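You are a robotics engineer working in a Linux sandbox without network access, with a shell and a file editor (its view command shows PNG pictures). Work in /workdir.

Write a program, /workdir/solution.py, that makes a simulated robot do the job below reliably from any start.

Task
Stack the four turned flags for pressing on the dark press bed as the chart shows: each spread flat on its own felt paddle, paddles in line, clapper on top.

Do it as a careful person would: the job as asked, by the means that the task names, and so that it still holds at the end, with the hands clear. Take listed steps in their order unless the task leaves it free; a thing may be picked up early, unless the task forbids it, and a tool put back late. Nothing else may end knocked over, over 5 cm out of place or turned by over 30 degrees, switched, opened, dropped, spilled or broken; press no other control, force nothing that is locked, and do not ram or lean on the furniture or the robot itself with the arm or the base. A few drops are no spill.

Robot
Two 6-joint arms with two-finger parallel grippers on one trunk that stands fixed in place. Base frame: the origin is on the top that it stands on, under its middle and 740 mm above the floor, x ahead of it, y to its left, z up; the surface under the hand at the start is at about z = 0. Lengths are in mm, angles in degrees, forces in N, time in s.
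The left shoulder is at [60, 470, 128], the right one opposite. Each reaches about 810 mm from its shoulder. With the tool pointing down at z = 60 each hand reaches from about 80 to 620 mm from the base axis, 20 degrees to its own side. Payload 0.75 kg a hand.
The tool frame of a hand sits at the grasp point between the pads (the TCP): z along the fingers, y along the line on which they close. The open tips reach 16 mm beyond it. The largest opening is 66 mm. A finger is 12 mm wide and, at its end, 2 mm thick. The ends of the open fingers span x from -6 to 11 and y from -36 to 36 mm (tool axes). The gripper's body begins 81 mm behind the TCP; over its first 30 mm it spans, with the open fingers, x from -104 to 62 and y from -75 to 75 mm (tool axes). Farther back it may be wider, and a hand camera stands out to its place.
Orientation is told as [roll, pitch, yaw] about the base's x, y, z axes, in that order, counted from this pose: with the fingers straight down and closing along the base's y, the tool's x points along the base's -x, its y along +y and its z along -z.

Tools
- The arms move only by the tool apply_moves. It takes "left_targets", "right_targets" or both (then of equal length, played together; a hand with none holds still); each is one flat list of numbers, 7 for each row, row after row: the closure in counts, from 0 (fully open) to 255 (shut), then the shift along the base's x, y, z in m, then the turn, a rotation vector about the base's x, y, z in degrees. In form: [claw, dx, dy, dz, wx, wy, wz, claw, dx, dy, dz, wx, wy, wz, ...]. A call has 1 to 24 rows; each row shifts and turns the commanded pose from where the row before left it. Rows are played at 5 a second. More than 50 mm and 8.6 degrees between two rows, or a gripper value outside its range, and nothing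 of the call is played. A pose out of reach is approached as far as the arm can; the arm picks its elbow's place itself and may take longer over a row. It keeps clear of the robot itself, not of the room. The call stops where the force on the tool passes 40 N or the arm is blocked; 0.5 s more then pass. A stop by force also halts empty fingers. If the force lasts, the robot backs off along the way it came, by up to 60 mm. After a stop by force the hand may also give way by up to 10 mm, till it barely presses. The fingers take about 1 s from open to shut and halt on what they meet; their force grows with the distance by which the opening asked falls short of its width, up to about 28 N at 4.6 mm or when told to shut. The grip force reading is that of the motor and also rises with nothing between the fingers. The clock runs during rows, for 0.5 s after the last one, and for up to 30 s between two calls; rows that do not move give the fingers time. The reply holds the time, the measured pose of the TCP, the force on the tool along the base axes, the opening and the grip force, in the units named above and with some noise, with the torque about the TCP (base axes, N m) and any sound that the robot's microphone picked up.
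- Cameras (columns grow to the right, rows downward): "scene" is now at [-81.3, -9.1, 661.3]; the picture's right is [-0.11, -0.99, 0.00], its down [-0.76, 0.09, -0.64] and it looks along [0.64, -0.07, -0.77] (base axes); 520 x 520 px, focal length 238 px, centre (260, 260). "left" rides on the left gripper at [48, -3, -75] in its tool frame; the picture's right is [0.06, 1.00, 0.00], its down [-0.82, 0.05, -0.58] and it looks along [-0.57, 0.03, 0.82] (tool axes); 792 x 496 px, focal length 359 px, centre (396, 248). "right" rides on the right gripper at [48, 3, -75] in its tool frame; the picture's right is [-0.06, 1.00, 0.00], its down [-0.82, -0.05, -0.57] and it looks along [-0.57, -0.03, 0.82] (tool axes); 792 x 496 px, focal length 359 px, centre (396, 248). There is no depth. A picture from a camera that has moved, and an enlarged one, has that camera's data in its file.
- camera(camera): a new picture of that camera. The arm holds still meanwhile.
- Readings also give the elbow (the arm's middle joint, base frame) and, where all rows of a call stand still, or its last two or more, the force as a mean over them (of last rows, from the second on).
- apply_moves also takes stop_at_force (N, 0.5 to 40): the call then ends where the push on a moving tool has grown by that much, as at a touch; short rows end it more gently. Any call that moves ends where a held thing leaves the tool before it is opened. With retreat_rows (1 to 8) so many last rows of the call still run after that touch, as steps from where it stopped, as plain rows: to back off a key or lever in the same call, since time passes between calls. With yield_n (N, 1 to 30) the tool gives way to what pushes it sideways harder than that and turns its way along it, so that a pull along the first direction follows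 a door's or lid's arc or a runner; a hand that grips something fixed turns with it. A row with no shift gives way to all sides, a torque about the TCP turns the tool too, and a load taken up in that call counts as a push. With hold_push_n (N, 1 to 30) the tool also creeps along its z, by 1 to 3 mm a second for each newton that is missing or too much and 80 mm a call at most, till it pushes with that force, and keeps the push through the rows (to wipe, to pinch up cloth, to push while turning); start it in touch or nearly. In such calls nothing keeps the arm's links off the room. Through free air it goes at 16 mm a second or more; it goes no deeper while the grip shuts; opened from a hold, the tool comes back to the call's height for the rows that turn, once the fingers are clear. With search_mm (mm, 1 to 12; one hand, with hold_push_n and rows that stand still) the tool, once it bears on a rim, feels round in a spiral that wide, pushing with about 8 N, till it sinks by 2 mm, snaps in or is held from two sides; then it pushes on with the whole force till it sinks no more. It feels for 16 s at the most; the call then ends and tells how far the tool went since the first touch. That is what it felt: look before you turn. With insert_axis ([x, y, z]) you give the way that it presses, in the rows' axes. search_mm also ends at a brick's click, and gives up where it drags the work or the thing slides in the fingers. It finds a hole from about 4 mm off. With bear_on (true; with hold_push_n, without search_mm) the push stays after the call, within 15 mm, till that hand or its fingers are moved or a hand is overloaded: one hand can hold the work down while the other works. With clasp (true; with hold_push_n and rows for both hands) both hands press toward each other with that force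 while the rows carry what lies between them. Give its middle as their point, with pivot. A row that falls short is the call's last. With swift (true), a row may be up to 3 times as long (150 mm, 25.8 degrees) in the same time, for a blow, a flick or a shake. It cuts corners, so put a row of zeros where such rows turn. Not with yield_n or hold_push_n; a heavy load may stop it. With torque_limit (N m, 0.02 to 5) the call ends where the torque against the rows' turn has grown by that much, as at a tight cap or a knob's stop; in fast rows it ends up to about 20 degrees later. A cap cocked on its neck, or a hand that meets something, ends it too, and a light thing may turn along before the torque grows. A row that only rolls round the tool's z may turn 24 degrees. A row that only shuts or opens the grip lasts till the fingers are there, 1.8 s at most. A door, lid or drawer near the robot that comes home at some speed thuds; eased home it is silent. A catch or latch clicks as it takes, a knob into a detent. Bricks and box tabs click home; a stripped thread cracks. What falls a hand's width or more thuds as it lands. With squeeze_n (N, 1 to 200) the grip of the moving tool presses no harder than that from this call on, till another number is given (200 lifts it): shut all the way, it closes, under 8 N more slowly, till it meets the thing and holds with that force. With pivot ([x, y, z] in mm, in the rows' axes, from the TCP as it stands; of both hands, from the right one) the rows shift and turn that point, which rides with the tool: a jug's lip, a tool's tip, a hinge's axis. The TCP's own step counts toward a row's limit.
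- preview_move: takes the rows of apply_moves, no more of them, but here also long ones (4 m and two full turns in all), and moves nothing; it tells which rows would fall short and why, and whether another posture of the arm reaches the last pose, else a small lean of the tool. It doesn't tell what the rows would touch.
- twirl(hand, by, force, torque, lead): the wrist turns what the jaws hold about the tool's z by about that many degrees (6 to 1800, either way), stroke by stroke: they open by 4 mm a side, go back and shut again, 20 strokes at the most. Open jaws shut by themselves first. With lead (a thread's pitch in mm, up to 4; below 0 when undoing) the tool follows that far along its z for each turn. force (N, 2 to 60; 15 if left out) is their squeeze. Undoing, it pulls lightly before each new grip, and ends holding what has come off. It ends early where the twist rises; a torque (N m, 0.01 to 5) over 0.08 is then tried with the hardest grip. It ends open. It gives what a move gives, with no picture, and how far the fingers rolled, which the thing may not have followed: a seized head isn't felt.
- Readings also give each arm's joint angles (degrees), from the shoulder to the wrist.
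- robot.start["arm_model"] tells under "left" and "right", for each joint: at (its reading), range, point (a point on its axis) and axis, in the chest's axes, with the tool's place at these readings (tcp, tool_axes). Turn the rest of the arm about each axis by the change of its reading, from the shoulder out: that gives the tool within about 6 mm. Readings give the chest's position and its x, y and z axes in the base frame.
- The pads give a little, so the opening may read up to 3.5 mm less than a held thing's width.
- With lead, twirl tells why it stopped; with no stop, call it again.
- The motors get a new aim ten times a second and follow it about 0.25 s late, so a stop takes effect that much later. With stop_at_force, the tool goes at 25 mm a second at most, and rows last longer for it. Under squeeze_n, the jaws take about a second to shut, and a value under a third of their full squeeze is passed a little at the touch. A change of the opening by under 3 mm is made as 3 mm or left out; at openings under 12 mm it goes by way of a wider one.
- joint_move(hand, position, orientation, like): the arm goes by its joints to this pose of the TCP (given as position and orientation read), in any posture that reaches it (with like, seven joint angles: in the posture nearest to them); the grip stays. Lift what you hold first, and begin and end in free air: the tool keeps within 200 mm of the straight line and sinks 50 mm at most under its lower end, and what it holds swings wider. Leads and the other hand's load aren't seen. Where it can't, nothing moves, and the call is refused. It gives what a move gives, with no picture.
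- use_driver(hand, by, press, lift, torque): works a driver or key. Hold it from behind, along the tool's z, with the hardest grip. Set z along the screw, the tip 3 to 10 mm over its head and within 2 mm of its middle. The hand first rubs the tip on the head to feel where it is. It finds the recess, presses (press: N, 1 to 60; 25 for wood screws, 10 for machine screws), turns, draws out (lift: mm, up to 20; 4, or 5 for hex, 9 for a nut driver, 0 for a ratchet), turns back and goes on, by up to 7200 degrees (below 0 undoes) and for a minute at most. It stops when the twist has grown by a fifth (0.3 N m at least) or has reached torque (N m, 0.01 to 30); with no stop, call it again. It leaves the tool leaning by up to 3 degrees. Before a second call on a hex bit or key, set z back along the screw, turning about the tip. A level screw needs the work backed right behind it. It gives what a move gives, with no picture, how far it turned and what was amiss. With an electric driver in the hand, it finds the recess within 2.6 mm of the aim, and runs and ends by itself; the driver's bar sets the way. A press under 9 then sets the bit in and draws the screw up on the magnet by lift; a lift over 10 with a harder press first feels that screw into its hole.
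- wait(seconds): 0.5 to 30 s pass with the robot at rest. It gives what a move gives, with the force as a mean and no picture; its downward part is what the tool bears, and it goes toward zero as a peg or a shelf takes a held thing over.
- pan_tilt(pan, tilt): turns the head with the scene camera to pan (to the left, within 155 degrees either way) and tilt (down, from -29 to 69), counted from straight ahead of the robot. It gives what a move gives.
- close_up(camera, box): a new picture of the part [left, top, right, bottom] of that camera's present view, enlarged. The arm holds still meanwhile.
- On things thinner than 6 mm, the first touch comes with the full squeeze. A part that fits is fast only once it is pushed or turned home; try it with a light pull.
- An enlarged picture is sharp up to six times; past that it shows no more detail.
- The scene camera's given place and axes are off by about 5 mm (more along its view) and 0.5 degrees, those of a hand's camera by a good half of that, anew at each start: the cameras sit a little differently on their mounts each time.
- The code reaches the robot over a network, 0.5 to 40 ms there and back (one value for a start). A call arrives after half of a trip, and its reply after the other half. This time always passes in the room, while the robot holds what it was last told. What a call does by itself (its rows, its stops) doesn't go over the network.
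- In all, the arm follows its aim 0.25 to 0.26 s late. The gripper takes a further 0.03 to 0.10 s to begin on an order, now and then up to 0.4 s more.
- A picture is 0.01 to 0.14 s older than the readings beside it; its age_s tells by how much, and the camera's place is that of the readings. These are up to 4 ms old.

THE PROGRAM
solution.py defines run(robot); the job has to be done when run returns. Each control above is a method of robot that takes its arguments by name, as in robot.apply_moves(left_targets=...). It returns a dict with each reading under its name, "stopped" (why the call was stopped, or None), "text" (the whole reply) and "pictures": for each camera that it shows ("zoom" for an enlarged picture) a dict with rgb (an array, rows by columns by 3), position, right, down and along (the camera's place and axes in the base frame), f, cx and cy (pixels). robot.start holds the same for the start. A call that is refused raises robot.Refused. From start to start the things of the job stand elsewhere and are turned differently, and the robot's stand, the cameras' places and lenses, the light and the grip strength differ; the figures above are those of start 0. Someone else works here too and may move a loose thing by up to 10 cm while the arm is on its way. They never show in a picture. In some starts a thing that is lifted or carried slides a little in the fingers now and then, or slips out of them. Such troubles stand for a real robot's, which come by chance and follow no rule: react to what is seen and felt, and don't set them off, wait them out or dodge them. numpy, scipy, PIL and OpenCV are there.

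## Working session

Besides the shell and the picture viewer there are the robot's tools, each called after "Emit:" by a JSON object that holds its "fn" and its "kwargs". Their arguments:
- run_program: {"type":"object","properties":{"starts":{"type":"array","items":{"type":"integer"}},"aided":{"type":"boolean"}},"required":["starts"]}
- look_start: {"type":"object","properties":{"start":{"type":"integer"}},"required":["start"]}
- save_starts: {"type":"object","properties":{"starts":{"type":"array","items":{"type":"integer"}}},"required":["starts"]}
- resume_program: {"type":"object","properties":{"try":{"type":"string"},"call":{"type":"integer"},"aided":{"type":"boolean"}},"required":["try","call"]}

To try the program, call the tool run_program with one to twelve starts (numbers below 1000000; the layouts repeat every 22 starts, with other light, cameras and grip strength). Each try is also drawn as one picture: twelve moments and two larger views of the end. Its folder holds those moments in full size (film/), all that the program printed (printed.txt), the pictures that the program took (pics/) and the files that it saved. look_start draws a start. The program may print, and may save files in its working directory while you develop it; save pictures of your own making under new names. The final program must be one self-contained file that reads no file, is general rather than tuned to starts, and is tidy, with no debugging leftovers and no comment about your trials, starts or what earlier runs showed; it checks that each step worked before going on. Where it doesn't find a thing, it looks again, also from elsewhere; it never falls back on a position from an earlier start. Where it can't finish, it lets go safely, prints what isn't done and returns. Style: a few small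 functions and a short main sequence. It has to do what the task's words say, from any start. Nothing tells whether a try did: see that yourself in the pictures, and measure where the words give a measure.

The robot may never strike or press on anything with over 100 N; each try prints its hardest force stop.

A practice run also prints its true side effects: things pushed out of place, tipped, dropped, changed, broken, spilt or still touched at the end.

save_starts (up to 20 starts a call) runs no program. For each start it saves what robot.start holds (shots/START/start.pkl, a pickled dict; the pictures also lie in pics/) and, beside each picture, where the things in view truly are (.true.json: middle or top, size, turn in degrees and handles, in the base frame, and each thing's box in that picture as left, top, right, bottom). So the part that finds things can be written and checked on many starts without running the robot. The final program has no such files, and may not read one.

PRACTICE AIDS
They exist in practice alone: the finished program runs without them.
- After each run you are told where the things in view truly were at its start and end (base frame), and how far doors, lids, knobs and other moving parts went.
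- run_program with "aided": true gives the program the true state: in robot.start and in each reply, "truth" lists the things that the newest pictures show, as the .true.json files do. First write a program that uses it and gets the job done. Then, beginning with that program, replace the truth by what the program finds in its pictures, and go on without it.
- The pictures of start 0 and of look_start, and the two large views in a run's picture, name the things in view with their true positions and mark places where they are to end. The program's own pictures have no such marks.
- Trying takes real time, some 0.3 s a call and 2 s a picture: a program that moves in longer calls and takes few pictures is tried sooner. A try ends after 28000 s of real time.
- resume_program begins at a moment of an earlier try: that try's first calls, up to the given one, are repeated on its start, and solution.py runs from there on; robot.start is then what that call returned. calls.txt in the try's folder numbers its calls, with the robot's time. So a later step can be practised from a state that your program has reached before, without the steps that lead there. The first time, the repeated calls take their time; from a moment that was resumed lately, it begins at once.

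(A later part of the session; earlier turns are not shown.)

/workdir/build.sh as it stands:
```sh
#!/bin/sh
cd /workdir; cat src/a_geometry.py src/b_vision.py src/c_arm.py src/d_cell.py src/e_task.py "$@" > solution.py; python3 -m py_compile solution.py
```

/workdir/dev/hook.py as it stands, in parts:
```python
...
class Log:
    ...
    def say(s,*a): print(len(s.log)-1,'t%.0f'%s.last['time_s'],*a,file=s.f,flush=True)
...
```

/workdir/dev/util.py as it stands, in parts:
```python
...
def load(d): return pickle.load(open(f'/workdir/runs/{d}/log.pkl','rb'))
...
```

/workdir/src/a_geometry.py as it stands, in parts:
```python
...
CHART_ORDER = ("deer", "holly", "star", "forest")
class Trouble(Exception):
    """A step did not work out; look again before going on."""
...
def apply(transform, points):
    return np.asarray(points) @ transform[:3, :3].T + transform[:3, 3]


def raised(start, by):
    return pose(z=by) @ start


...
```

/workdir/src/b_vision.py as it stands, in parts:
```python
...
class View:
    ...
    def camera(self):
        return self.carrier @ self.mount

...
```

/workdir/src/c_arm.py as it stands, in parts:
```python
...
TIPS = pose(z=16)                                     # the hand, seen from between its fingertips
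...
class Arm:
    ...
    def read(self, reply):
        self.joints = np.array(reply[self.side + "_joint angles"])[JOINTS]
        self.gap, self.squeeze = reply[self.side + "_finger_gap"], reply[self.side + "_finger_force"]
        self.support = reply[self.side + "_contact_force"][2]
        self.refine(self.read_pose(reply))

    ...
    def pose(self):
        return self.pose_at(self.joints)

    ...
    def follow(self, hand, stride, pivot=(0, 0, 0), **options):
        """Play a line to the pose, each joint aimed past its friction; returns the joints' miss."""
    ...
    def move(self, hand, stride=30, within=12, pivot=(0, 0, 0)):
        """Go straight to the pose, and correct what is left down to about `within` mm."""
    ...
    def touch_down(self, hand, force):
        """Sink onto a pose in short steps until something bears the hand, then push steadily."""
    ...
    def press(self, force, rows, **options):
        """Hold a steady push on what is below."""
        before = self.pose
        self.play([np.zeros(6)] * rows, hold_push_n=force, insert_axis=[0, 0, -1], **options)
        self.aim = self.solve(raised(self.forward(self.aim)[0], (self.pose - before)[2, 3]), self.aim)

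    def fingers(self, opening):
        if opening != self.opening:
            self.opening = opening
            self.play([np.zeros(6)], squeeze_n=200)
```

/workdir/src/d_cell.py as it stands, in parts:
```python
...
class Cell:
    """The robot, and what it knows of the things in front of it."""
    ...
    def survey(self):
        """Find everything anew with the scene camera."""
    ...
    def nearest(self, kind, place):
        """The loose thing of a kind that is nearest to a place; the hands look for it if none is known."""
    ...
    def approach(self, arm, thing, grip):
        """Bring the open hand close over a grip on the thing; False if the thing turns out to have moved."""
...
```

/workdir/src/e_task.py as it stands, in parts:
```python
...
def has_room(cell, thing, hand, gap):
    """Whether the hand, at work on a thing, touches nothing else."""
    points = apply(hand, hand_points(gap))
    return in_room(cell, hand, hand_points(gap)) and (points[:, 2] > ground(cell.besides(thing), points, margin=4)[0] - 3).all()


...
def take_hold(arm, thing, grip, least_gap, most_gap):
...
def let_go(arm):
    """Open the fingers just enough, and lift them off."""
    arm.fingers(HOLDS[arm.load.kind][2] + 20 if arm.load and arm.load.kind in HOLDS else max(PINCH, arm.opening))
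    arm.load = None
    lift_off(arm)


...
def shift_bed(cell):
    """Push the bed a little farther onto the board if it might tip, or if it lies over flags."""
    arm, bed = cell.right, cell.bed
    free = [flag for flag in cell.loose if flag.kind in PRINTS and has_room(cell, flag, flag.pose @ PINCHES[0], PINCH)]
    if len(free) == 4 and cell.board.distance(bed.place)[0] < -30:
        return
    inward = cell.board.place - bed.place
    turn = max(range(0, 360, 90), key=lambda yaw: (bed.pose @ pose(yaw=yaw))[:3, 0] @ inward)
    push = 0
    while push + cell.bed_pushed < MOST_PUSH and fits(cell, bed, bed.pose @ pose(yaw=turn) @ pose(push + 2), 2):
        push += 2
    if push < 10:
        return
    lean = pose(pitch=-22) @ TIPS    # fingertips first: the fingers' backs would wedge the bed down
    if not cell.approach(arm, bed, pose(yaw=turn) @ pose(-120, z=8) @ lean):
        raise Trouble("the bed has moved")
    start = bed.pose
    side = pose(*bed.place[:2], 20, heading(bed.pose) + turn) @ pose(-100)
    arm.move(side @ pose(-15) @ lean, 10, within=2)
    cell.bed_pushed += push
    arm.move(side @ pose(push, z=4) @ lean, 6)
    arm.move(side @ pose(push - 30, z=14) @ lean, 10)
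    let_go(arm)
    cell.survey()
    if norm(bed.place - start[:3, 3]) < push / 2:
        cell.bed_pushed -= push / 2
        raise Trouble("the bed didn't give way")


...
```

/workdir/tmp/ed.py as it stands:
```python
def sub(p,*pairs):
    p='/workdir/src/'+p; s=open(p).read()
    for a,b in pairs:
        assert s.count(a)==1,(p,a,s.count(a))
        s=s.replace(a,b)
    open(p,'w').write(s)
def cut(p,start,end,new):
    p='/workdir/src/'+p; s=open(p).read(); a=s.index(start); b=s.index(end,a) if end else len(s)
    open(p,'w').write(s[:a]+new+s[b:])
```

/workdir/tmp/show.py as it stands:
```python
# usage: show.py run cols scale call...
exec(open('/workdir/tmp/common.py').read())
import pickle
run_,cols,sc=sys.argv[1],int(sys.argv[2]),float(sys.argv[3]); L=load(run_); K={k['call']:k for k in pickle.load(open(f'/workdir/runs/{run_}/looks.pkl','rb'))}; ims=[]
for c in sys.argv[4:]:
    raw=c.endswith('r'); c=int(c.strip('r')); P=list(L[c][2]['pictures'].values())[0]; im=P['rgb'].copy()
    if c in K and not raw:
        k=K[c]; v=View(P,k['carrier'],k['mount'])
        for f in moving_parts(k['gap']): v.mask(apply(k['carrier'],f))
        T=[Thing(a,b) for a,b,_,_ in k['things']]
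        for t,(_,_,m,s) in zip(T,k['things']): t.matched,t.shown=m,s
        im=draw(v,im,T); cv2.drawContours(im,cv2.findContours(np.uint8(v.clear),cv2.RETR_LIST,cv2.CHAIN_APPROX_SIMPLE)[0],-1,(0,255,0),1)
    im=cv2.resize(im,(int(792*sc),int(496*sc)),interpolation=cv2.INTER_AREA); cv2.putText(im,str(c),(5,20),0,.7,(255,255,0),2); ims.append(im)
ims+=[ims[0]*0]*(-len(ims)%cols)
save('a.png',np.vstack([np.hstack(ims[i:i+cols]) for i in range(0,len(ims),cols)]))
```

```bash
cd /workdir && python3 - <<'E'
import pickle,numpy as np
L=pickle.load(open('/workdir/runs/035_start19/log.pkl','rb')); last=None; t=0
for i,(n,k,r) in enumerate(L):
    t=r.get('time_s',t)
    if r.get('pictures'):
        P=[(*np.round(x['centre']).astype(int).tolist(),int(x['yaw'])) for x in r.get('truth',[]) if 'paddle' in x['name'] and x['centre'][2]>35 and x['centre'][1]<-150 and x['centre'][2]<86]
        P=sorted(P,key=lambda p:p[2])
        if P and P!=last and (last is None or len(P)!=len(last) or np.abs(np.array(P)-np.array(last)).max()>3): print(i,round(t),P); last=P
E
grep -E "move_rigid|move_flag|slide|DONE|pat_" runs/035_start19/dev.txt | cut -c1-125
```

```text
41 80 [(319, -212, 75, -56)]
45 83 [(321, -212, 55, -56)]
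55 92 [(321, -211, 43, -57)]
120 171 [(321, -211, 43, -57), (318, -214, 81, -56)]
123 173 [(321, -211, 43, -57), (320, -214, 71, -56)]
135 183 [(321, -211, 43, -57), (320, -213, 56, -57)]
218 280 [(321, -211, 43, -57), (320, -213, 56, -57), (318, -216, 82, -57)]
230 290 [(317, -211, 43, -57), (277, -206, 56, -28), (317, -210, 69, -59)]
330 417 [(317, -211, 43, -57), (278, -206, 56, -28), (317, -210, 69, -58), (314, -210, 82, -59)]
30 t58 move_rigid right paddle (298 8 12|-0 t0.0) grip (-82 0 19|0 t0.0) to (335 -199 36|34 t0.0)
55 t92 DONE paddle 1
55 t92 move_flag right deer (385 -455 -0|0 t0.0) grip (10 0 16|90 t0.0) to (347 -194 47|33 t0.0)
77 t120 DONE deer 2
77 t120 move_rigid left paddle (197 137 12|-4 t0.0) grip (-82 0 19|0 t0.0) to (282 -0 12|0 t0.0)
108 t153 move_rigid right paddle (283 -0 12|0 t0.0) grip (-82 0 19|0 t0.0) to (336 -201 49|33 t0.0)
135 t183 DONE paddle 3
135 t183 slide right holly (259 -346 -0|-3 t0.0) grip (-43 1 16|0 t0.0) to (237 -346 -0|-3 t0.0)
149 t198 move_flag right holly (241 -344 -0|-3 t0.0) grip (10 0 16|90 t0.0) to (345 -196 60|33 t0.0)
172 t227 DONE holly 4
172 t227 move_rigid left paddle (299 269 12|0 t0.0) grip (-82 0 19|0 t0.0) to (282 -0 12|0 t0.0)
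202 t259 move_rigid right paddle (281 -0 12|-0 t0.0) grip (-82 0 19|0 t0.0) to (335 -203 62|33 t0.0)
230 t290 DONE paddle 5
230 t290 move_flag right star (388 -344 0|0 t0.0) grip (10 0 16|90 t0.0) to (344 -193 73|31 t0.0)
253 t318 DONE star 6
253 t318 slide left paddle (246 477 12|-69 t0.0) grip (30 0 27|0 t0.0) to (262 449 12|-69 t0.0)
267 t336 move_rigid left paddle (257 458 12|-69 t0.0) grip (-80 -0 19|180 t24.0) to (282 -0 12|0 t0.0)
302 t381 move_rigid right paddle (284 -0 12|-0 t0.0) grip (-82 0 19|0 t0.0) to (331 -200 75|31 t0.0)
330 t417 DONE paddle 7
330 t417 move_flag right forest (252 -469 -0|-17 t0.0) grip (10 0 16|90 t0.0) to (340 -193 86|31 t0.0)
354 t446 DONE forest 8
354 t446 move_rigid left clapper (445 73 12|90 t0.0) grip (0 0 52|0 t0.0) to (240 -0 12|0 t0.0)
381 t480 move_rigid right clapper (238 -0 12|-0 t0.0) grip (0 0 52|0 t0.0) to (329 -201 88|31 t0.0)
407 t510 DONE clapper 9
```

```bash
cd /workdir && awk '$1>=214 && $1<=231' runs/035_start19/dev.txt | cut -c1-140; python3 - <<'E'
import pickle,numpy as np
L=pickle.load(open('/workdir/runs/035_start19/log.pkl','rb'))
for i in range(216,231):
    n,k,r=L[i]
    if n=='apply_moves': print(i,r['right_position'],r['right_orientation'],r['right_contact_force'],r['right_finger_gap'])
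    elif r.get('pictures'): print(i,[(*np.round(x['centre']).astype(int).tolist(),int(x['yaw']),x.get('tilt')) for x in r.get('truth',[]) if 'paddle' in x['name'] and x['centre'][2]>35])
E
python3 tmp/show.py 035_start19 2 0.7 221r 230 172 275r
```

```text
214 t277   look r [-1.4 -2.6 -0.9  0.  -0.   0.1] 242/263 paddle 26/26 (335 -203 87|33 t0.6) err[2 3 0|-1] T1 
214 t277   grip change [-0.  0. -0.  0. -0.  0.] gap 29.1
217 t280     move r (266 -248 94|33 t0.6) n3 [ 0.2  0.1  0.8  0.1 -0.2  0.1] F [2. 2. 1.]
218 t280   look r [-0.7 -1.1 -0.1  0.2 -0.1 -0. ] 230/248 paddle 26/26 (334 -204 75|33 t0.2) err[1 2 -0|0] T1 
218 t280   grip change [ 0. -0. -0. -0.  0. -0.] gap 29.1
219 t281     move r (266 -248 89|33 t0.6) n1 [ 0.2  0.5 -0.8 -0.2  0.   0.1] F [1. 2. 3.]
220 t282       step (266 -248 84|33 t0.6) [-0.1  0.1 -0.7] Fz 2.6
221 t282       step (266 -248 82|33 t0.6) [ 0.4  1.  -0.6] Fz 3.8
222 t283       step (266 -248 80|33 t0.6) [-0.2 -0.1 -1.2] Fz 4.9
223 t284       step (266 -248 78|33 t0.6) [-0.8 -0.7 -0.8] Fz 3.3
224 t285       step (266 -248 76|33 t0.6) [ 0.3 -0.5 -1.7] Fz 3.8
225 t285       step (266 -248 74|33 t0.6) [ 0.6 -0.4 -2.9] Fz 10.4
226 t287     press (265 -248 77|33 t0.6) gap 29.1 F [-1.3, -1.9, 3.6]
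228 t289     move r (266 -248 137|33 t0.6) n1 [ 1.1 -1.3 -3.8 -0.3 -0.1 -0.4] F [ 0.  1. -5.]
230 t290   look r [-0.5 -0.9 -0.2 -0.  -0.   0.1] 385/444 paddle 141/175 (333 -200 62|31 t1.0) err[0 1 0|0] T1 
230 t290   seated True [ 0.4  3.8  0.   0.   0.  -1.8]
230 t290 DONE paddle 5
230 t290 move_flag right star (388 -344 0|0 t0.0) grip (10 0 16|90 t0.0) to (344 -193 73|31 t0.0)
231 t293     move r (398 -344 120|90 t0.0) n1 [-0.8  0.4 -2.1  0.2  0.4  0. ] F [-5. -0.  0.]
216 [275.1, -252.7, 94.4] [-3.1, 1.1, 34.6] [-3.8, -6.3, -2.4] 29.1
217 [273.8, -253.8, 92.7] [-3.3, 1.4, 34.5] [1.6, 1.7, 1.4] 29.1
218 [(321, -211, 43, -57, 0), (320, -213, 56, -57, 0), (318, -216, 82, -57, 1)]
219 [273.8, -253.8, 89.2] [-3.2, 1.3, 34.6] [0.9, 1.6, 3.2] 29.1
220 [274.0, -253.4, 84.2] [-3.2, 1.4, 34.6] [-0.1, 0.8, 2.6] 29.1
221 [273.5, -254.2, 82.0] [-3.2, 1.3, 34.6] [-0.2, 0.5, 3.8] 29.1
222 [274.1, -253.1, 80.7] [-3.4, 1.2, 34.9] [0.0, -2.3, 4.9] 29.1
223 [274.7, -252.4, 78.3] [-3.3, 0.8, 34.6] [-0.8, -2.6, 3.3] 30.1
224 [273.6, -252.7, 77.2] [-3.2, 1.3, 34.8] [-0.2, -0.8, 3.8] 29.1
225 [273.3, -252.7, 76.4] [-3.2, 1.4, 34.9] [-0.2, -0.2, 10.4] 29.1
226 [273.2, -252.7, 76.2] [-3.2, 1.4, 34.9] [-1.3, -1.9, 3.6] 29.1
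227 [273.4, -253.1, 76.3] [-3.3, 1.4, 34.9] [-0.8, -3.2, 3.5] 49.9
228 [273.4, -252.3, 140.0] [-3.3, 1.3, 34.6] [0.3, 0.9, -4.8] 50.1
229 [273.3, -252.4, 140.6] [-3.3, 1.3, 34.6] [1.1, 0.7, -6.1] 65.9
230 [(317, -211, 43, -57, 0), (277, -206, 56, -28, 0), (317, -210, 69, -59, 1)]Traceback (most recent call last):
  File "/workdir/tmp/show.py", line 6, in <module>
    raw=c.endswith('r'); c=int(c.strip('r')); P=list(L[c][2]['pictures'].values())[0]; im=P['rgb'].copy()
                                                ~~~~~~~~~~~~~~~~~~~~~~~~~~~~~~~~~~^^^
IndexError: list index out of range
```

View /workdir/tmp/a.png

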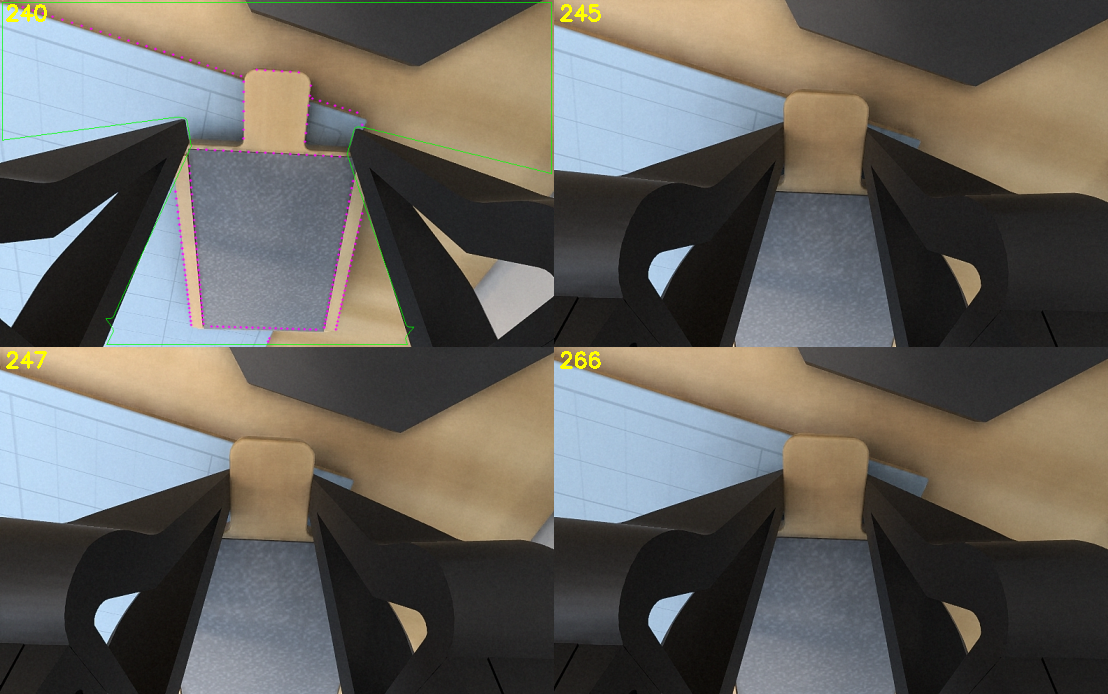

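```bash
cd /workdir && python3 tmp/show.py 035_start19 2 0.7 218r 230 && cp tmp/a.png tmp/b.png && python3 tmp/show.py 035_start1 2 0.7 275 67 && python3 - <<'E'
import cv2,numpy as np
a=cv2.imread('/workdir/tmp/a.png'); b=cv2.imread('/workdir/tmp/b.png'); cv2.imwrite('/workdir/tmp/a.png',np.vstack([b,a]))
E
```

```text
(no output)
```

View /workdir/tmp/a.png

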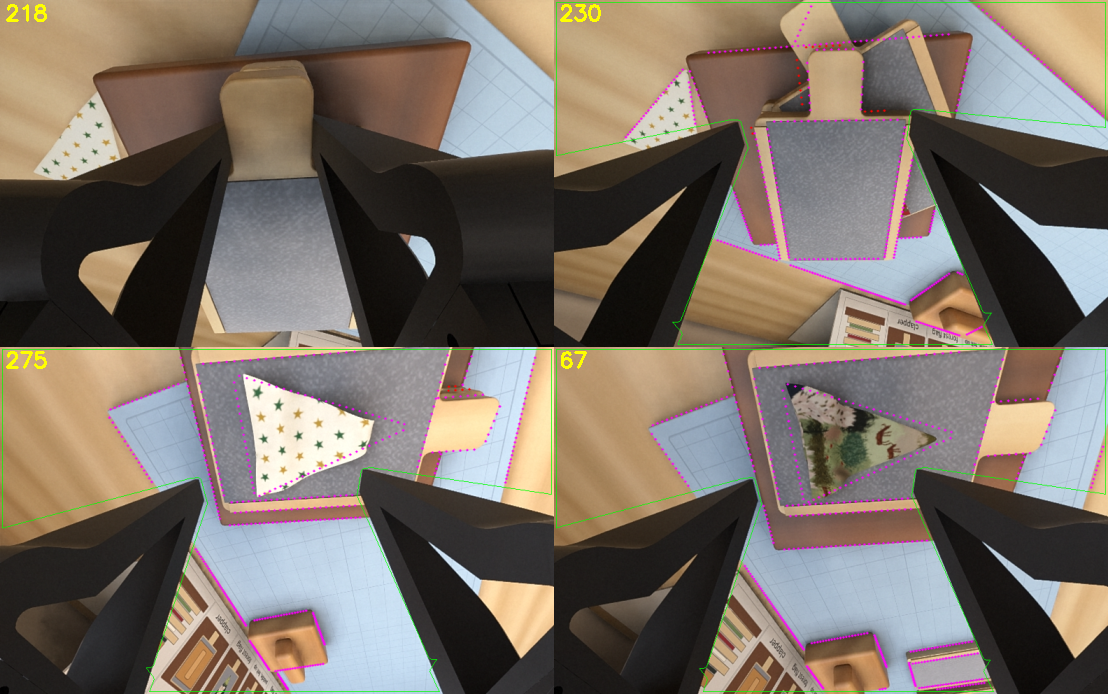

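```bash
cd /workdir && python3 - <<'E'
exec(open('tmp/ed.py').read())
sub('e_task.py',
('''    lean = pose(pitch=-22) @ TIPS    # fingertips first: the fingers' backs would wedge the bed down
    if not cell.approach(arm, bed, pose(yaw=turn) @ pose(-120, z=8) @ lean):
        raise Trouble("the bed has moved")
    start = bed.pose
''','''    if not cell.approach(arm, bed, pose(yaw=turn) @ pose(-120, z=8) @ TIPS):
        raise Trouble("the bed is not where it seemed to be")
    start = bed.pose
    lean = pose(pitch=-22) @ TIPS    # fingertips first: the fingers' backs would wedge the bed down
'''),
('''    arm.move(side @ pose(-15) @ lean, 10, within=2)
''','''    arm.move(side @ pose(-20, z=20) @ lean, 10, pivot=(0, 0, -16))
    arm.move(side @ pose(-15) @ lean, 10, within=2)
'''))
E
cat > dev/e13.py <<'E'
CONF=[(-10,30),(-20,30),(-30,30),(-40,30),(-25,24),(-35,24),(-15,24),(-45,24)]
def corners(name,ref,off):
    LOG.camera(camera='right'); O=[t for t in LOG.T if t.kind==name]
    if not O: return None,0
    return apply(inv(ref),np.array(O[0].raw['own_corners'][:3])+off),O[0].raw['lies_open'],O[0].raw['top_z']
def desc(C,o,top=0):
    if C is None: return '?'
    b=C[1]-C[0]; m=C[:2].mean(0); d=m-C[2]
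    return 'z%s ay %.0f len %.0f w %.0f base %.0f top %.0f %s'%(C[:,2].round().astype(int),np.degrees(np.arctan2(d[1],d[0])),norm(d[:2]),norm(b[:2]),m[0],top,o)
def _run(robot):
    n=int(robot.start['right_position'][0]*10)
    cell=Cell(robot); cell.survey(); arm=cell.right
    for i,name in enumerate(CHART_ORDER):
        x,op=CONF[(i+n)%4+4*(n//4%2)]
        try:
            flag=cell.nearest(name,np.zeros(3)); grip=pose(x,yaw=90)@TIPS
            if not has_room(cell,flag,flag.pose@grip,30): continue
            cell.approach(arm,flag,grip); off=flag.place-[t for t in LOG.T if t.kind==name][0].place; off[2]=0; goal=flag.pose
            arm.fingers(op); arm.touch_down(flag.pose@grip,5); arm.opening=0; arm.press(5,5,squeeze_n=8)
            cell.pinched.add(name); g=[arm.gap]
            take_hold(arm,flag,grip,-1,19); arm.move(raised(arm.pose,85),15); g.append(arm.gap)
            h=corners(name,arm.pose@pose(z=-16,yaw=-90),off)[0]
            arm.move(goal@pose(45,0,85)@arm.grip,15); arm.move(goal@pose(-6,0,20)@arm.grip,8,within=2.5); arm.move(goal@pose(-1.5,0,8)@arm.grip,4,within=1.5); arm.follow(raised(goal,3)@arm.grip,4)
            let_go(arm)
            LOG.say('RES',x,op,name[:2],g,'hang',h[:,[0,2]].round().astype(int).tolist()[1:] if h is not None else '','|',desc(*corners(name,goal,off)))
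        except Trouble as e: LOG.say('RES',x,op,name,str(e)[:60]); let_go(arm)
E
./build.sh dev/hook.py dev/e13.py
```

```text
(no output)
```

Emit:
{"fn": "run_program", "kwargs": {"starts": [7,25,29,31,34,14], "aided": true}}

```text
start 7: the program ran to its end; ended at 65 s after 48 calls; force stops 0; side effects: none; picture: runs/036_start7/film.png
truly, at the start (base frame, mm): felt paddle middle [232.0, -32.0, 19.0], turned 89.0 degrees; felt paddle middle [277.0, 102.0, 19.0], turned -89.0 degrees; felt paddle middle [206.0, 231.0, 19.0], turned 95.0 degrees; felt paddle middle [266.0, 418.0, 19.0], turned 96.0 degrees; turned deer flag middle [394.0, -505.0, 1.0], its own corners [[420.0, -543.0, 1.0], [420.0, -467.0, 1.0], [320.0, -505.0, 1.0], [320.0, -505.0, 1.0]], 100% lying open; turned holly flag middle [267.0, -396.0, 1.0], its own corners [[291.0, -435.0, 1.0], [294.0, -360.0, 1.0], [194.0, -393.0, 0.0], [194.0, -393.0, 0.0]], 100% lying open; turned star flag middle [395.0, -394.0, 1.0], its own corners [[422.0, -432.0, 1.0], [421.0, -356.0, 1.0], [322.0, -394.0, 0.0], [322.0, -394.0, 0.0]], 100% lying open; turned forest flag middle [259.0, -521.0, 1.0], its own corners [[272.0, -564.0, 1.0], [296.0, -493.0, 1.0], [189.0, -499.0, 0.0], [189.0, -499.0, 0.0]], 100% lying open; wooden clapper middle [440.0, 118.0, 40.0], turned 22.0 degrees; dark press bed middle [378.0, -262.0, 24.0], turned -162.0 degrees
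truly, at the end (base frame, mm): felt paddle middle [232.0, -32.0, 19.0], turned 89.0 degrees; felt paddle middle [277.0, 102.0, 19.0], turned -89.0 degrees; felt paddle middle [206.0, 231.0, 19.0], turned 95.0 degrees; felt paddle middle [266.0, 418.0, 19.0], turned 96.0 degrees; turned deer flag middle [395.0, -499.0, 3.0], its own corners [[430.0, -527.0, 1.0], [404.0, -458.0, 6.0], [332.0, -501.0, 0.0], [332.0, -501.0, 0.0]], 100% lying open; turned holly flag middle [262.0, -396.0, 2.0], its own corners [[285.0, -433.0, 1.0], [285.0, -358.0, 1.0], [198.0, -394.0, 0.0], [198.0, -394.0, 0.0]], 100% lying open; turned star flag middle [395.0, -394.0, 1.0], its own corners [[422.0, -432.0, 1.0], [421.0, -356.0, 1.0], [322.0, -394.0, 0.0], [322.0, -394.0, 0.0]], 100% lying open; turned forest flag middle [259.0, -521.0, 1.0], its own corners [[272.0, -564.0, 1.0], [296.0, -493.0, 1.0], [189.0, -499.0, 0.0], [189.0, -499.0, 0.0]], 100% lying open; wooden clapper middle [440.0, 118.0, 40.0], turned 22.0 degrees; dark press bed middle [378.0, -262.0, 24.0], turned -162.0 degrees; green t-shirt middle [207.0, -820.0, 2.0], its own corners (two of the hem, then the upper outer ends) [[-25.0, -653.0, 2.0], [-25.0, -986.0, 2.0], [321.0, -1072.0, 3.0], [321.0, -567.0, 3.0]], the middle of its top edge [409.0, -820.0, 2.0], 100% lying open

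start 25: the program ran to its end; ended at 96 s after 75 calls; force stops 0; side effects: none; picture: runs/036_start25/film.png
truly, at the start (base frame, mm): felt paddle middle [286.0, -42.0, 19.0], turned -91.0 degrees; felt paddle middle [287.0, 88.0, 19.0], turned -91.0 degrees; felt paddle middle [228.0, 219.0, 19.0], turned 83.0 degrees; felt paddle middle [247.0, 400.0, 19.0], turned 5.0 degrees; turned deer flag middle [394.0, -505.0, 1.0], its own corners [[420.0, -543.0, 1.0], [420.0, -467.0, 1.0], [320.0, -505.0, 1.0], [320.0, -505.0, 1.0]], 100% lying open; turned holly flag middle [267.0, -396.0, 1.0], its own corners [[291.0, -435.0, 1.0], [294.0, -360.0, 1.0], [193.0, -393.0, 0.0], [193.0, -393.0, 0.0]], 100% lying open; turned star flag middle [395.0, -394.0, 1.0], its own corners [[422.0, -432.0, 1.0], [420.0, -356.0, 1.0], [322.0, -394.0, 0.0], [322.0, -394.0, 0.0]], 100% lying open; turned forest flag middle [259.0, -521.0, 1.0], its own corners [[272.0, -565.0, 1.0], [295.0, -493.0, 1.0], [189.0, -500.0, 0.0], [189.0, -500.0, 0.0]], 100% lying open; wooden clapper middle [451.0, 116.0, 40.0], turned 83.0 degrees; dark press bed middle [315.0, -247.0, 24.0], turned 14.0 degrees; blue project board middle [347.0, 53.0, 6.0], turned -91.0 degrees; pressing chart middle [625.0, 50.0, 133.0], turned -90.0 degrees
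truly, at the end (base frame, mm): felt paddle middle [286.0, -42.0, 19.0], turned -91.0 degrees; felt paddle middle [287.0, 88.0, 19.0], turned -91.0 degrees; felt paddle middle [228.0, 219.0, 19.0], turned 83.0 degrees; felt paddle middle [247.0, 400.0, 19.0], turned 5.0 degrees; turned deer flag middle [389.0, -503.0, 3.0], its own corners [[414.0, -539.0, 1.0], [410.0, -464.0, 3.0], [325.0, -507.0, 0.0], [325.0, -507.0, 0.0]], 100% lying open; turned holly flag middle [262.0, -397.0, 2.0], its own corners [[283.0, -436.0, 1.0], [288.0, -361.0, 1.0], [199.0, -398.0, 0.0], [199.0, -398.0, 0.0]], 100% lying open; turned star flag middle [385.0, -396.0, 2.0], its own corners [[409.0, -434.0, 1.0], [409.0, -358.0, 1.0], [327.0, -402.0, 8.0], [327.0, -402.0, 8.0]], 100% lying open; turned forest flag middle [259.0, -521.0, 1.0], its own corners [[272.0, -565.0, 1.0], [295.0, -493.0, 1.0], [189.0, -500.0, 0.0], [189.0, -500.0, 0.0]], 100% lying open; wooden clapper middle [451.0, 116.0, 40.0], turned 83.0 degrees; dark press bed middle [315.0, -247.0, 24.0], turned 14.0 degrees

start 29: the program ran to its end; ended at 97 s after 67 calls; force stops 1, the hardest at 40 N; side effects: none; picture: runs/036_start29/film.png
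truly, at the start (base frame, mm): felt paddle middle [232.0, -32.0, 19.0], turned 89.0 degrees; felt paddle middle [277.0, 101.0, 19.0], turned -89.0 degrees; felt paddle middle [206.0, 231.0, 19.0], turned 95.0 degrees; felt paddle middle [267.0, 418.0, 19.0], turned 96.0 degrees; turned deer flag middle [394.0, -505.0, 1.0], its own corners [[420.0, -543.0, 1.0], [420.0, -467.0, 1.0], [320.0, -505.0, 1.0], [320.0, -505.0, 1.0]], 100% lying open; turned holly flag middle [267.0, -396.0, 1.0], its own corners [[291.0, -435.0, 1.0], [294.0, -360.0, 1.0], [193.0, -393.0, 0.0], [193.0, -393.0, 0.0]], 100% lying open; turned star flag middle [395.0, -394.0, 1.0], its own corners [[422.0, -432.0, 1.0], [420.0, -356.0, 1.0], [322.0, -394.0, 0.0], [322.0, -394.0, 0.0]], 100% lying open; turned forest flag middle [259.0, -521.0, 1.0], its own corners [[272.0, -565.0, 1.0], [295.0, -493.0, 1.0], [189.0, -500.0, 0.0], [189.0, -500.0, 0.0]], 100% lying open; wooden clapper middle [440.0, 118.0, 40.0], turned 22.0 degrees; dark press bed middle [378.0, -262.0, 24.0], turned -162.0 degrees
truly, at the end (base frame, mm): felt paddle middle [232.0, -32.0, 19.0], turned 89.0 degrees; felt paddle middle [277.0, 101.0, 19.0], turned -89.0 degrees; felt paddle middle [206.0, 231.0, 19.0], turned 95.0 degrees; felt paddle middle [267.0, 418.0, 19.0], turned 96.0 degrees; turned deer flag middle [428.0, -511.0, 1.0], its own corners [[427.0, -557.0, 1.0], [472.0, -496.0, 1.0], [369.0, -467.0, 1.0], [369.0, -467.0, 1.0]], 100% lying open; turned holly flag middle [264.0, -400.0, 3.0], its own corners [[277.0, -439.0, 11.0], [297.0, -369.0, 1.0], [198.0, -395.0, 0.0], [198.0, -395.0, 0.0]], 100% lying open; turned star flag middle [395.0, -394.0, 1.0], its own corners [[422.0, -432.0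, 1.0], [420.0, -356.0, 1.0], [322.0, -394.0, 0.0], [322.0, -394.0, 0.0]], 100% lying open; turned forest flag middle [253.0, -521.0, 1.0], its own corners [[263.0, -565.0, 2.0], [290.0, -495.0, 1.0], [194.0, -488.0, 1.0], [194.0, -488.0, 1.0]], 100% lying open; wooden clapper middle [440.0, 118.0, 40.0], turned 22.0 degrees; dark press bed middle [378.0, -262.0, 24.0], turned -162.0 degrees; green t-shirt middle [206.0, -820.0, 2.0], its own corners (two of the hem, then the upper outer ends) [[-25.0, -653.0, 2.0], [-25.0, -986.0, 2.0], [321.0, -1072.0, 3.0], [321.0, -568.0, 3.0]], the middle of its top edge [409.0, -820.0, 2.0], 100% lying open

start 31: the program ran to its end; ended at 66 s after 52 calls; force stops 0; side effects: none; picture: runs/036_start31/film.png
truly, at the start (base frame, mm): felt paddle middle [288.0, -34.0, 19.0], turned -90.0 degrees; felt paddle middle [287.0, 96.0, 19.0], turned -90.0 degrees; felt paddle middle [286.0, 226.0, 19.0], turned -90.0 degrees; felt paddle middle [277.0, 405.0, 19.0], turned -150.0 degrees; turned deer flag middle [394.0, -505.0, 1.0], its own corners [[420.0, -543.0, 1.0], [420.0, -467.0, 1.0], [320.0, -505.0, 1.0], [320.0, -505.0, 1.0]], 100% lying open; turned holly flag middle [267.0, -396.0, 1.0], its own corners [[291.0, -435.0, 1.0], [294.0, -360.0, 1.0], [193.0, -393.0, 0.0], [193.0, -393.0, 0.0]], 100% lying open; turned star flag middle [395.0, -394.0, 1.0], its own corners [[422.0, -432.0, 1.0], [420.0, -356.0, 1.0], [322.0, -394.0, 0.0], [322.0, -394.0, 0.0]], 100% lying open; turned forest flag middle [259.0, -521.0, 1.0], its own corners [[272.0, -565.0, 1.0], [295.0, -493.0, 1.0], [189.0, -500.0, 0.0], [189.0, -500.0, 0.0]], 100% lying open; wooden clapper middle [452.0, 32.0, 40.0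], turned 0.0 degrees; dark press bed middle [321.0, -222.0, 24.0], turned 11.0 degrees; blue project board middle [347.0, 61.0, 6.0], turned -90.0 degrees
truly, at the end (base frame, mm): felt paddle middle [288.0, -34.0, 19.0], turned -90.0 degrees; felt paddle middle [287.0, 96.0, 19.0], turned -90.0 degrees; felt paddle middle [286.0, 226.0, 19.0], turned -90.0 degrees; felt paddle middle [277.0, 405.0, 19.0], turned -150.0 degrees; turned deer flag middle [398.0, -518.0, 2.0], its own corners [[394.0, -562.0, 3.0], [442.0, -503.0, 1.0], [339.0, -483.0, 7.0], [339.0, -483.0, 7.0]], 100% lying open; turned holly flag middle [267.0, -396.0, 1.0], its own corners [[291.0, -435.0, 1.0], [294.0, -360.0, 1.0], [193.0, -393.0, 0.0], [193.0, -393.0, 0.0]], 100% lying open; turned star flag middle [392.0, -395.0, 4.0], its own corners [[417.0, -432.0, 5.0], [417.0, -359.0, 13.0], [325.0, -394.0, 11.0], [325.0, -394.0, 11.0]], 100% lying open; turned forest flag middle [259.0, -521.0, 1.0], its own corners [[272.0, -565.0, 1.0], [295.0, -493.0, 1.0], [189.0, -500.0, 0.0], [189.0, -500.0, 0.0]], 100% lying open; wooden clapper middle [452.0, 32.0, 40.0], turned 0.0 degrees; dark press bed middle [321.0, -222.0, 24.0], turned 11.0 degrees

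start 34: the program ran to its end; ended at 75 s after 56 calls; force stops 0; side effects: none; picture: runs/036_start34/film.png
truly, at the start (base frame, mm): felt paddle middle [278.0, -59.0, 19.0], turned -89.0 degrees; felt paddle middle [276.0, 71.0, 19.0], turned -89.0 degrees; felt paddle middle [273.0, 201.0, 19.0], turned -89.0 degrees; felt paddle middle [245.0, 357.0, 19.0], turned -55.0 degrees; turned deer flag middle [394.0, -505.0, 1.0], its own corners [[420.0, -543.0, 1.0], [420.0, -467.0, 1.0], [320.0, -505.0, 1.0], [320.0, -505.0, 1.0]], 100% lying open; turned holly flag middle [267.0, -396.0, 1.0], its own corners [[291.0, -435.0, 1.0], [294.0, -360.0, 1.0], [193.0, -393.0, 0.0], [193.0, -393.0, 0.0]], 100% lying open; turned star flag middle [395.0, -394.0, 1.0], its own corners [[422.0, -432.0, 1.0], [420.0, -356.0, 1.0], [322.0, -394.0, 0.0], [322.0, -394.0, 0.0]], 100% lying open; turned forest flag middle [259.0, -521.0, 1.0], its own corners [[272.0, -565.0, 1.0], [295.0, -493.0, 1.0], [189.0, -500.0, 0.0], [189.0, -500.0, 0.0]], 100% lying open; wooden clapper middle [433.0, 91.0, 40.0], turned 85.0 degrees; dark press bed middle [312.0, -238.0, 24.0], turned -89.0 degrees; blue project board middle [336.0, 37.0, 6.0], turned -89.0 degrees; pressing chart middle [627.0, 69.0, 133.0], turned -90.0 degrees
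truly, at the end (base frame, mm): felt paddle middle [278.0, -59.0, 19.0], turned -89.0 degrees; felt paddle middle [276.0, 71.0, 19.0], turned -89.0 degrees; felt paddle middle [273.0, 201.0, 19.0], turned -89.0 degrees; felt paddle middle [245.0, 357.0, 19.0], turned -55.0 degrees; turned deer flag middle [388.0, -509.0, 1.0], its own corners [[415.0, -546.0, 1.0], [412.0, -470.0, 1.0], [317.0, -508.0, 0.0], [317.0, -508.0, 0.0]], 100% lying open; turned holly flag middle [267.0, -396.0, 1.0], its own corners [[291.0, -435.0, 1.0], [294.0, -360.0, 1.0], [193.0, -393.0, 0.0], [193.0, -393.0, 0.0]], 100% lying open; turned star flag middle [400.0, -386.0, 1.0], its own corners [[438.0, -413.0, 1.0], [413.0, -342.0, 1.0], [333.0, -407.0, 0.0], [333.0, -407.0, 0.0]], 100% lying open; turned forest flag middle [259.0, -521.0, 1.0], its own corners [[272.0, -565.0, 1.0], [295.0, -493.0, 1.0], [189.0, -500.0, 0.0], [189.0, -500.0, 0.0]], 100% lying open; wooden clapper middle [433.0, 91.0, 40.0], turned 85.0 degrees; dark press bed middle [312.0, -238.0, 24.0], turned -89.0 degrees; blue project board middle [336.0, 37.0, 6.0], turned -89.0 degrees

start 14: the program ran to its end; ended at 99 s after 80 calls; force stops 0; side effects: none; picture: runs/036_start14/film.png
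truly, at the start (base frame, mm): felt paddle middle [290.0, -45.0, 19.0], turned -90.0 degrees; felt paddle middle [169.0, 95.0, 16.0], turned -93.0 degrees; felt paddle middle [290.0, 215.0, 19.0], turned -90.0 degrees; felt paddle middle [276.0, 395.0, 19.0], turned -113.0 degrees; turned deer flag middle [394.0, -505.0, 1.0], its own corners [[420.0, -543.0, 1.0], [420.0, -467.0, 1.0], [320.0, -505.0, 1.0], [320.0, -505.0, 1.0]], 100% lying open; turned holly flag middle [267.0, -396.0, 1.0], its own corners [[291.0, -435.0, 1.0], [294.0, -360.0, 1.0], [194.0, -393.0, 0.0], [194.0, -393.0, 0.0]], 100% lying open; turned star flag middle [395.0, -394.0, 1.0], its own corners [[422.0, -432.0, 1.0], [421.0, -356.0, 1.0], [322.0, -394.0, 0.0], [322.0, -394.0, 0.0]], 100% lying open; turned forest flag middle [259.0, -521.0, 1.0], its own corners [[272.0, -564.0, 1.0], [296.0, -493.0, 1.0], [189.0, -499.0, 0.0], [189.0, -499.0, 0.0]], 100% lying open; wooden clapper middle [426.0, 77.0, 40.0], turned -104.0 degrees; dark press bed middle [312.0, -229.0, 24.0], turned 20.0 degrees; blue project board middle [350.0, 50.0, 6.0], turned -90.0 degrees; pressing chart middle [625.0, 50.0, 133.0], turned -90.0 degrees
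truly, at the end (base frame, mm): felt paddle middle [290.0, -45.0, 19.0], turned -90.0 degrees; felt paddle middle [169.0, 95.0, 16.0], turned -93.0 degrees; felt paddle middle [290.0, 215.0, 19.0], turned -90.0 degrees; felt paddle middle [276.0, 395.0, 19.0], turned -113.0 degrees; turned deer flag middle [392.0, -507.0, 2.0], its own corners [[416.0, -545.0, 1.0], [417.0, -469.0, 1.0], [325.0, -507.0, 1.0], [325.0, -507.0, 1.0]], 100% lying open; turned holly flag middle [265.0, -396.0, 2.0], its own corners [[287.0, -435.0, 1.0], [292.0, -360.0, 1.0], [198.0, -394.0, 2.0], [198.0, -394.0, 2.0]], 100% lying open; turned star flag middle [391.0, -390.0, 2.0], its own corners [[420.0, -424.0, 1.0], [412.0, -349.0, 1.0], [327.0, -400.0, 2.0], [327.0, -400.0, 2.0]], 100% lying open; turned forest flag middle [259.0, -521.0, 1.0], its own corners [[272.0, -564.0, 1.0], [296.0, -493.0, 1.0], [189.0, -499.0, 0.0], [189.0, -499.0, 0.0]], 100% lying open; wooden clapper middle [426.0, 77.0, 40.0], turned -104.0 degrees; dark press bed middle [312.0, -229.0, 24.0], turned 20.0 degrees; blue project board middle [350.0, 50.0, 6.0], turned -90.0 degrees
```

```bash
cd /workdir && ls && wc -l src/*.py dev/hook.py && cat build.sh && grep -h RES runs/036*/dev.txt | head -60
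```

```text
__pycache__
build.sh
dev
pics
runs
shots
solution.py
src
start0
tmp
   71 src/a_geometry.py
  287 src/b_vision.py
  229 src/c_arm.py
  287 src/d_cell.py
  350 src/e_task.py
   81 dev/hook.py
 1305 total
#!/bin/sh
cd /workdir; cat src/a_geometry.py src/b_vision.py src/c_arm.py src/d_cell.py src/e_task.py "$@" > solution.py; python3 -m py_compile solution.py
32 t46 RES -10 30 de [3.0, 3.0] hang [[11, -37], [-17, -45]] | z[1 1 1] ay 0 len 91 w 76 base 30 top 11 1.0
54 t72 RES -20 30 ho [2.7, 2.7] hang [[13, -47], [-13, -37]] | z[1 1 2] ay 1 len 92 w 75 base 30 top 10 1.0
79 t99 RES -30 30 st [2.1, 2.1] hang [[10, -48], [-28, -7]] | z[1 1 2] ay 8 len 90 w 75 base 28 top 11 1.0
30 t44 RES -10 30 de [2.7, 2.7] hang [[28, -2], [-22, -42]] | z[1 3 0] ay 3 len 87 w 75 base 25 top 14 1.0
50 t69 RES -20 30 ho [2.7, 2.7] hang [[32, -26], [-32, -7]] | z[1 1 0] ay 2 len 87 w 75 base 26 top 13 1.0
74 t96 RES -30 30 st [2.0, 2.0] hang [[4, -47], [-22, 3]] | z[1 1 8] ay 3 len 82 w 76 base 21 top 14 1.0
16 t34 RES -35 24 deer the right arm was stopped: stopped in row 2 (right hand): th
43 t72 RES -15 24 ho [2.2, 2.2] hang [[40, -24], [-43, -10]] | z[11  1  0] ay -3 len 89 w 73 base 28 top 12 1.0
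66 t97 RES -25 24 fo [1.9, 1.9] hang [[4, -27], [-31, -19]] | z[2 1 1] ay -9 len 93 w 75 base 27 top 10 1.0
29 t42 RES -15 24 de [1.6, 1.6] hang [[41, -44], [-29, 21]] | z[3 1 7] ay -32 len 93 w 76 base 31 top 11 1.0
51 t66 RES -25 24 st [1.6, 1.6] hang [[46, -27], [-14, 23]] | z[ 5 13 11] ay -1 len 92 w 73 base 29 top 13 1.0
32 t49 RES -15 24 de [0.0, 0.0] hang [[41, -88], [-54, -89]] | z[1 1 0] ay 0 len 97 w 76 base 27 top 5 1.0
55 t75 RES -25 24 st [0.0, 0.0] hang [[49, -84], [-32, -85]] | z[1 1 0] ay 17 len 97 w 75 base 38 top 4 1.0
27 t40 RES -10 30 de [1.9, 1.9] hang [[18, -11], [-41, 3]] | z[1 6 0] ay 6 len 85 w 74 base 30 top 14 1.0
47 t64 RES -20 30 ho [3.1, 2.5] hang [[24, -29], [-19, -35]] | z[1 1 0] ay 2 len 87 w 75 base 25 top 12 1.0
```

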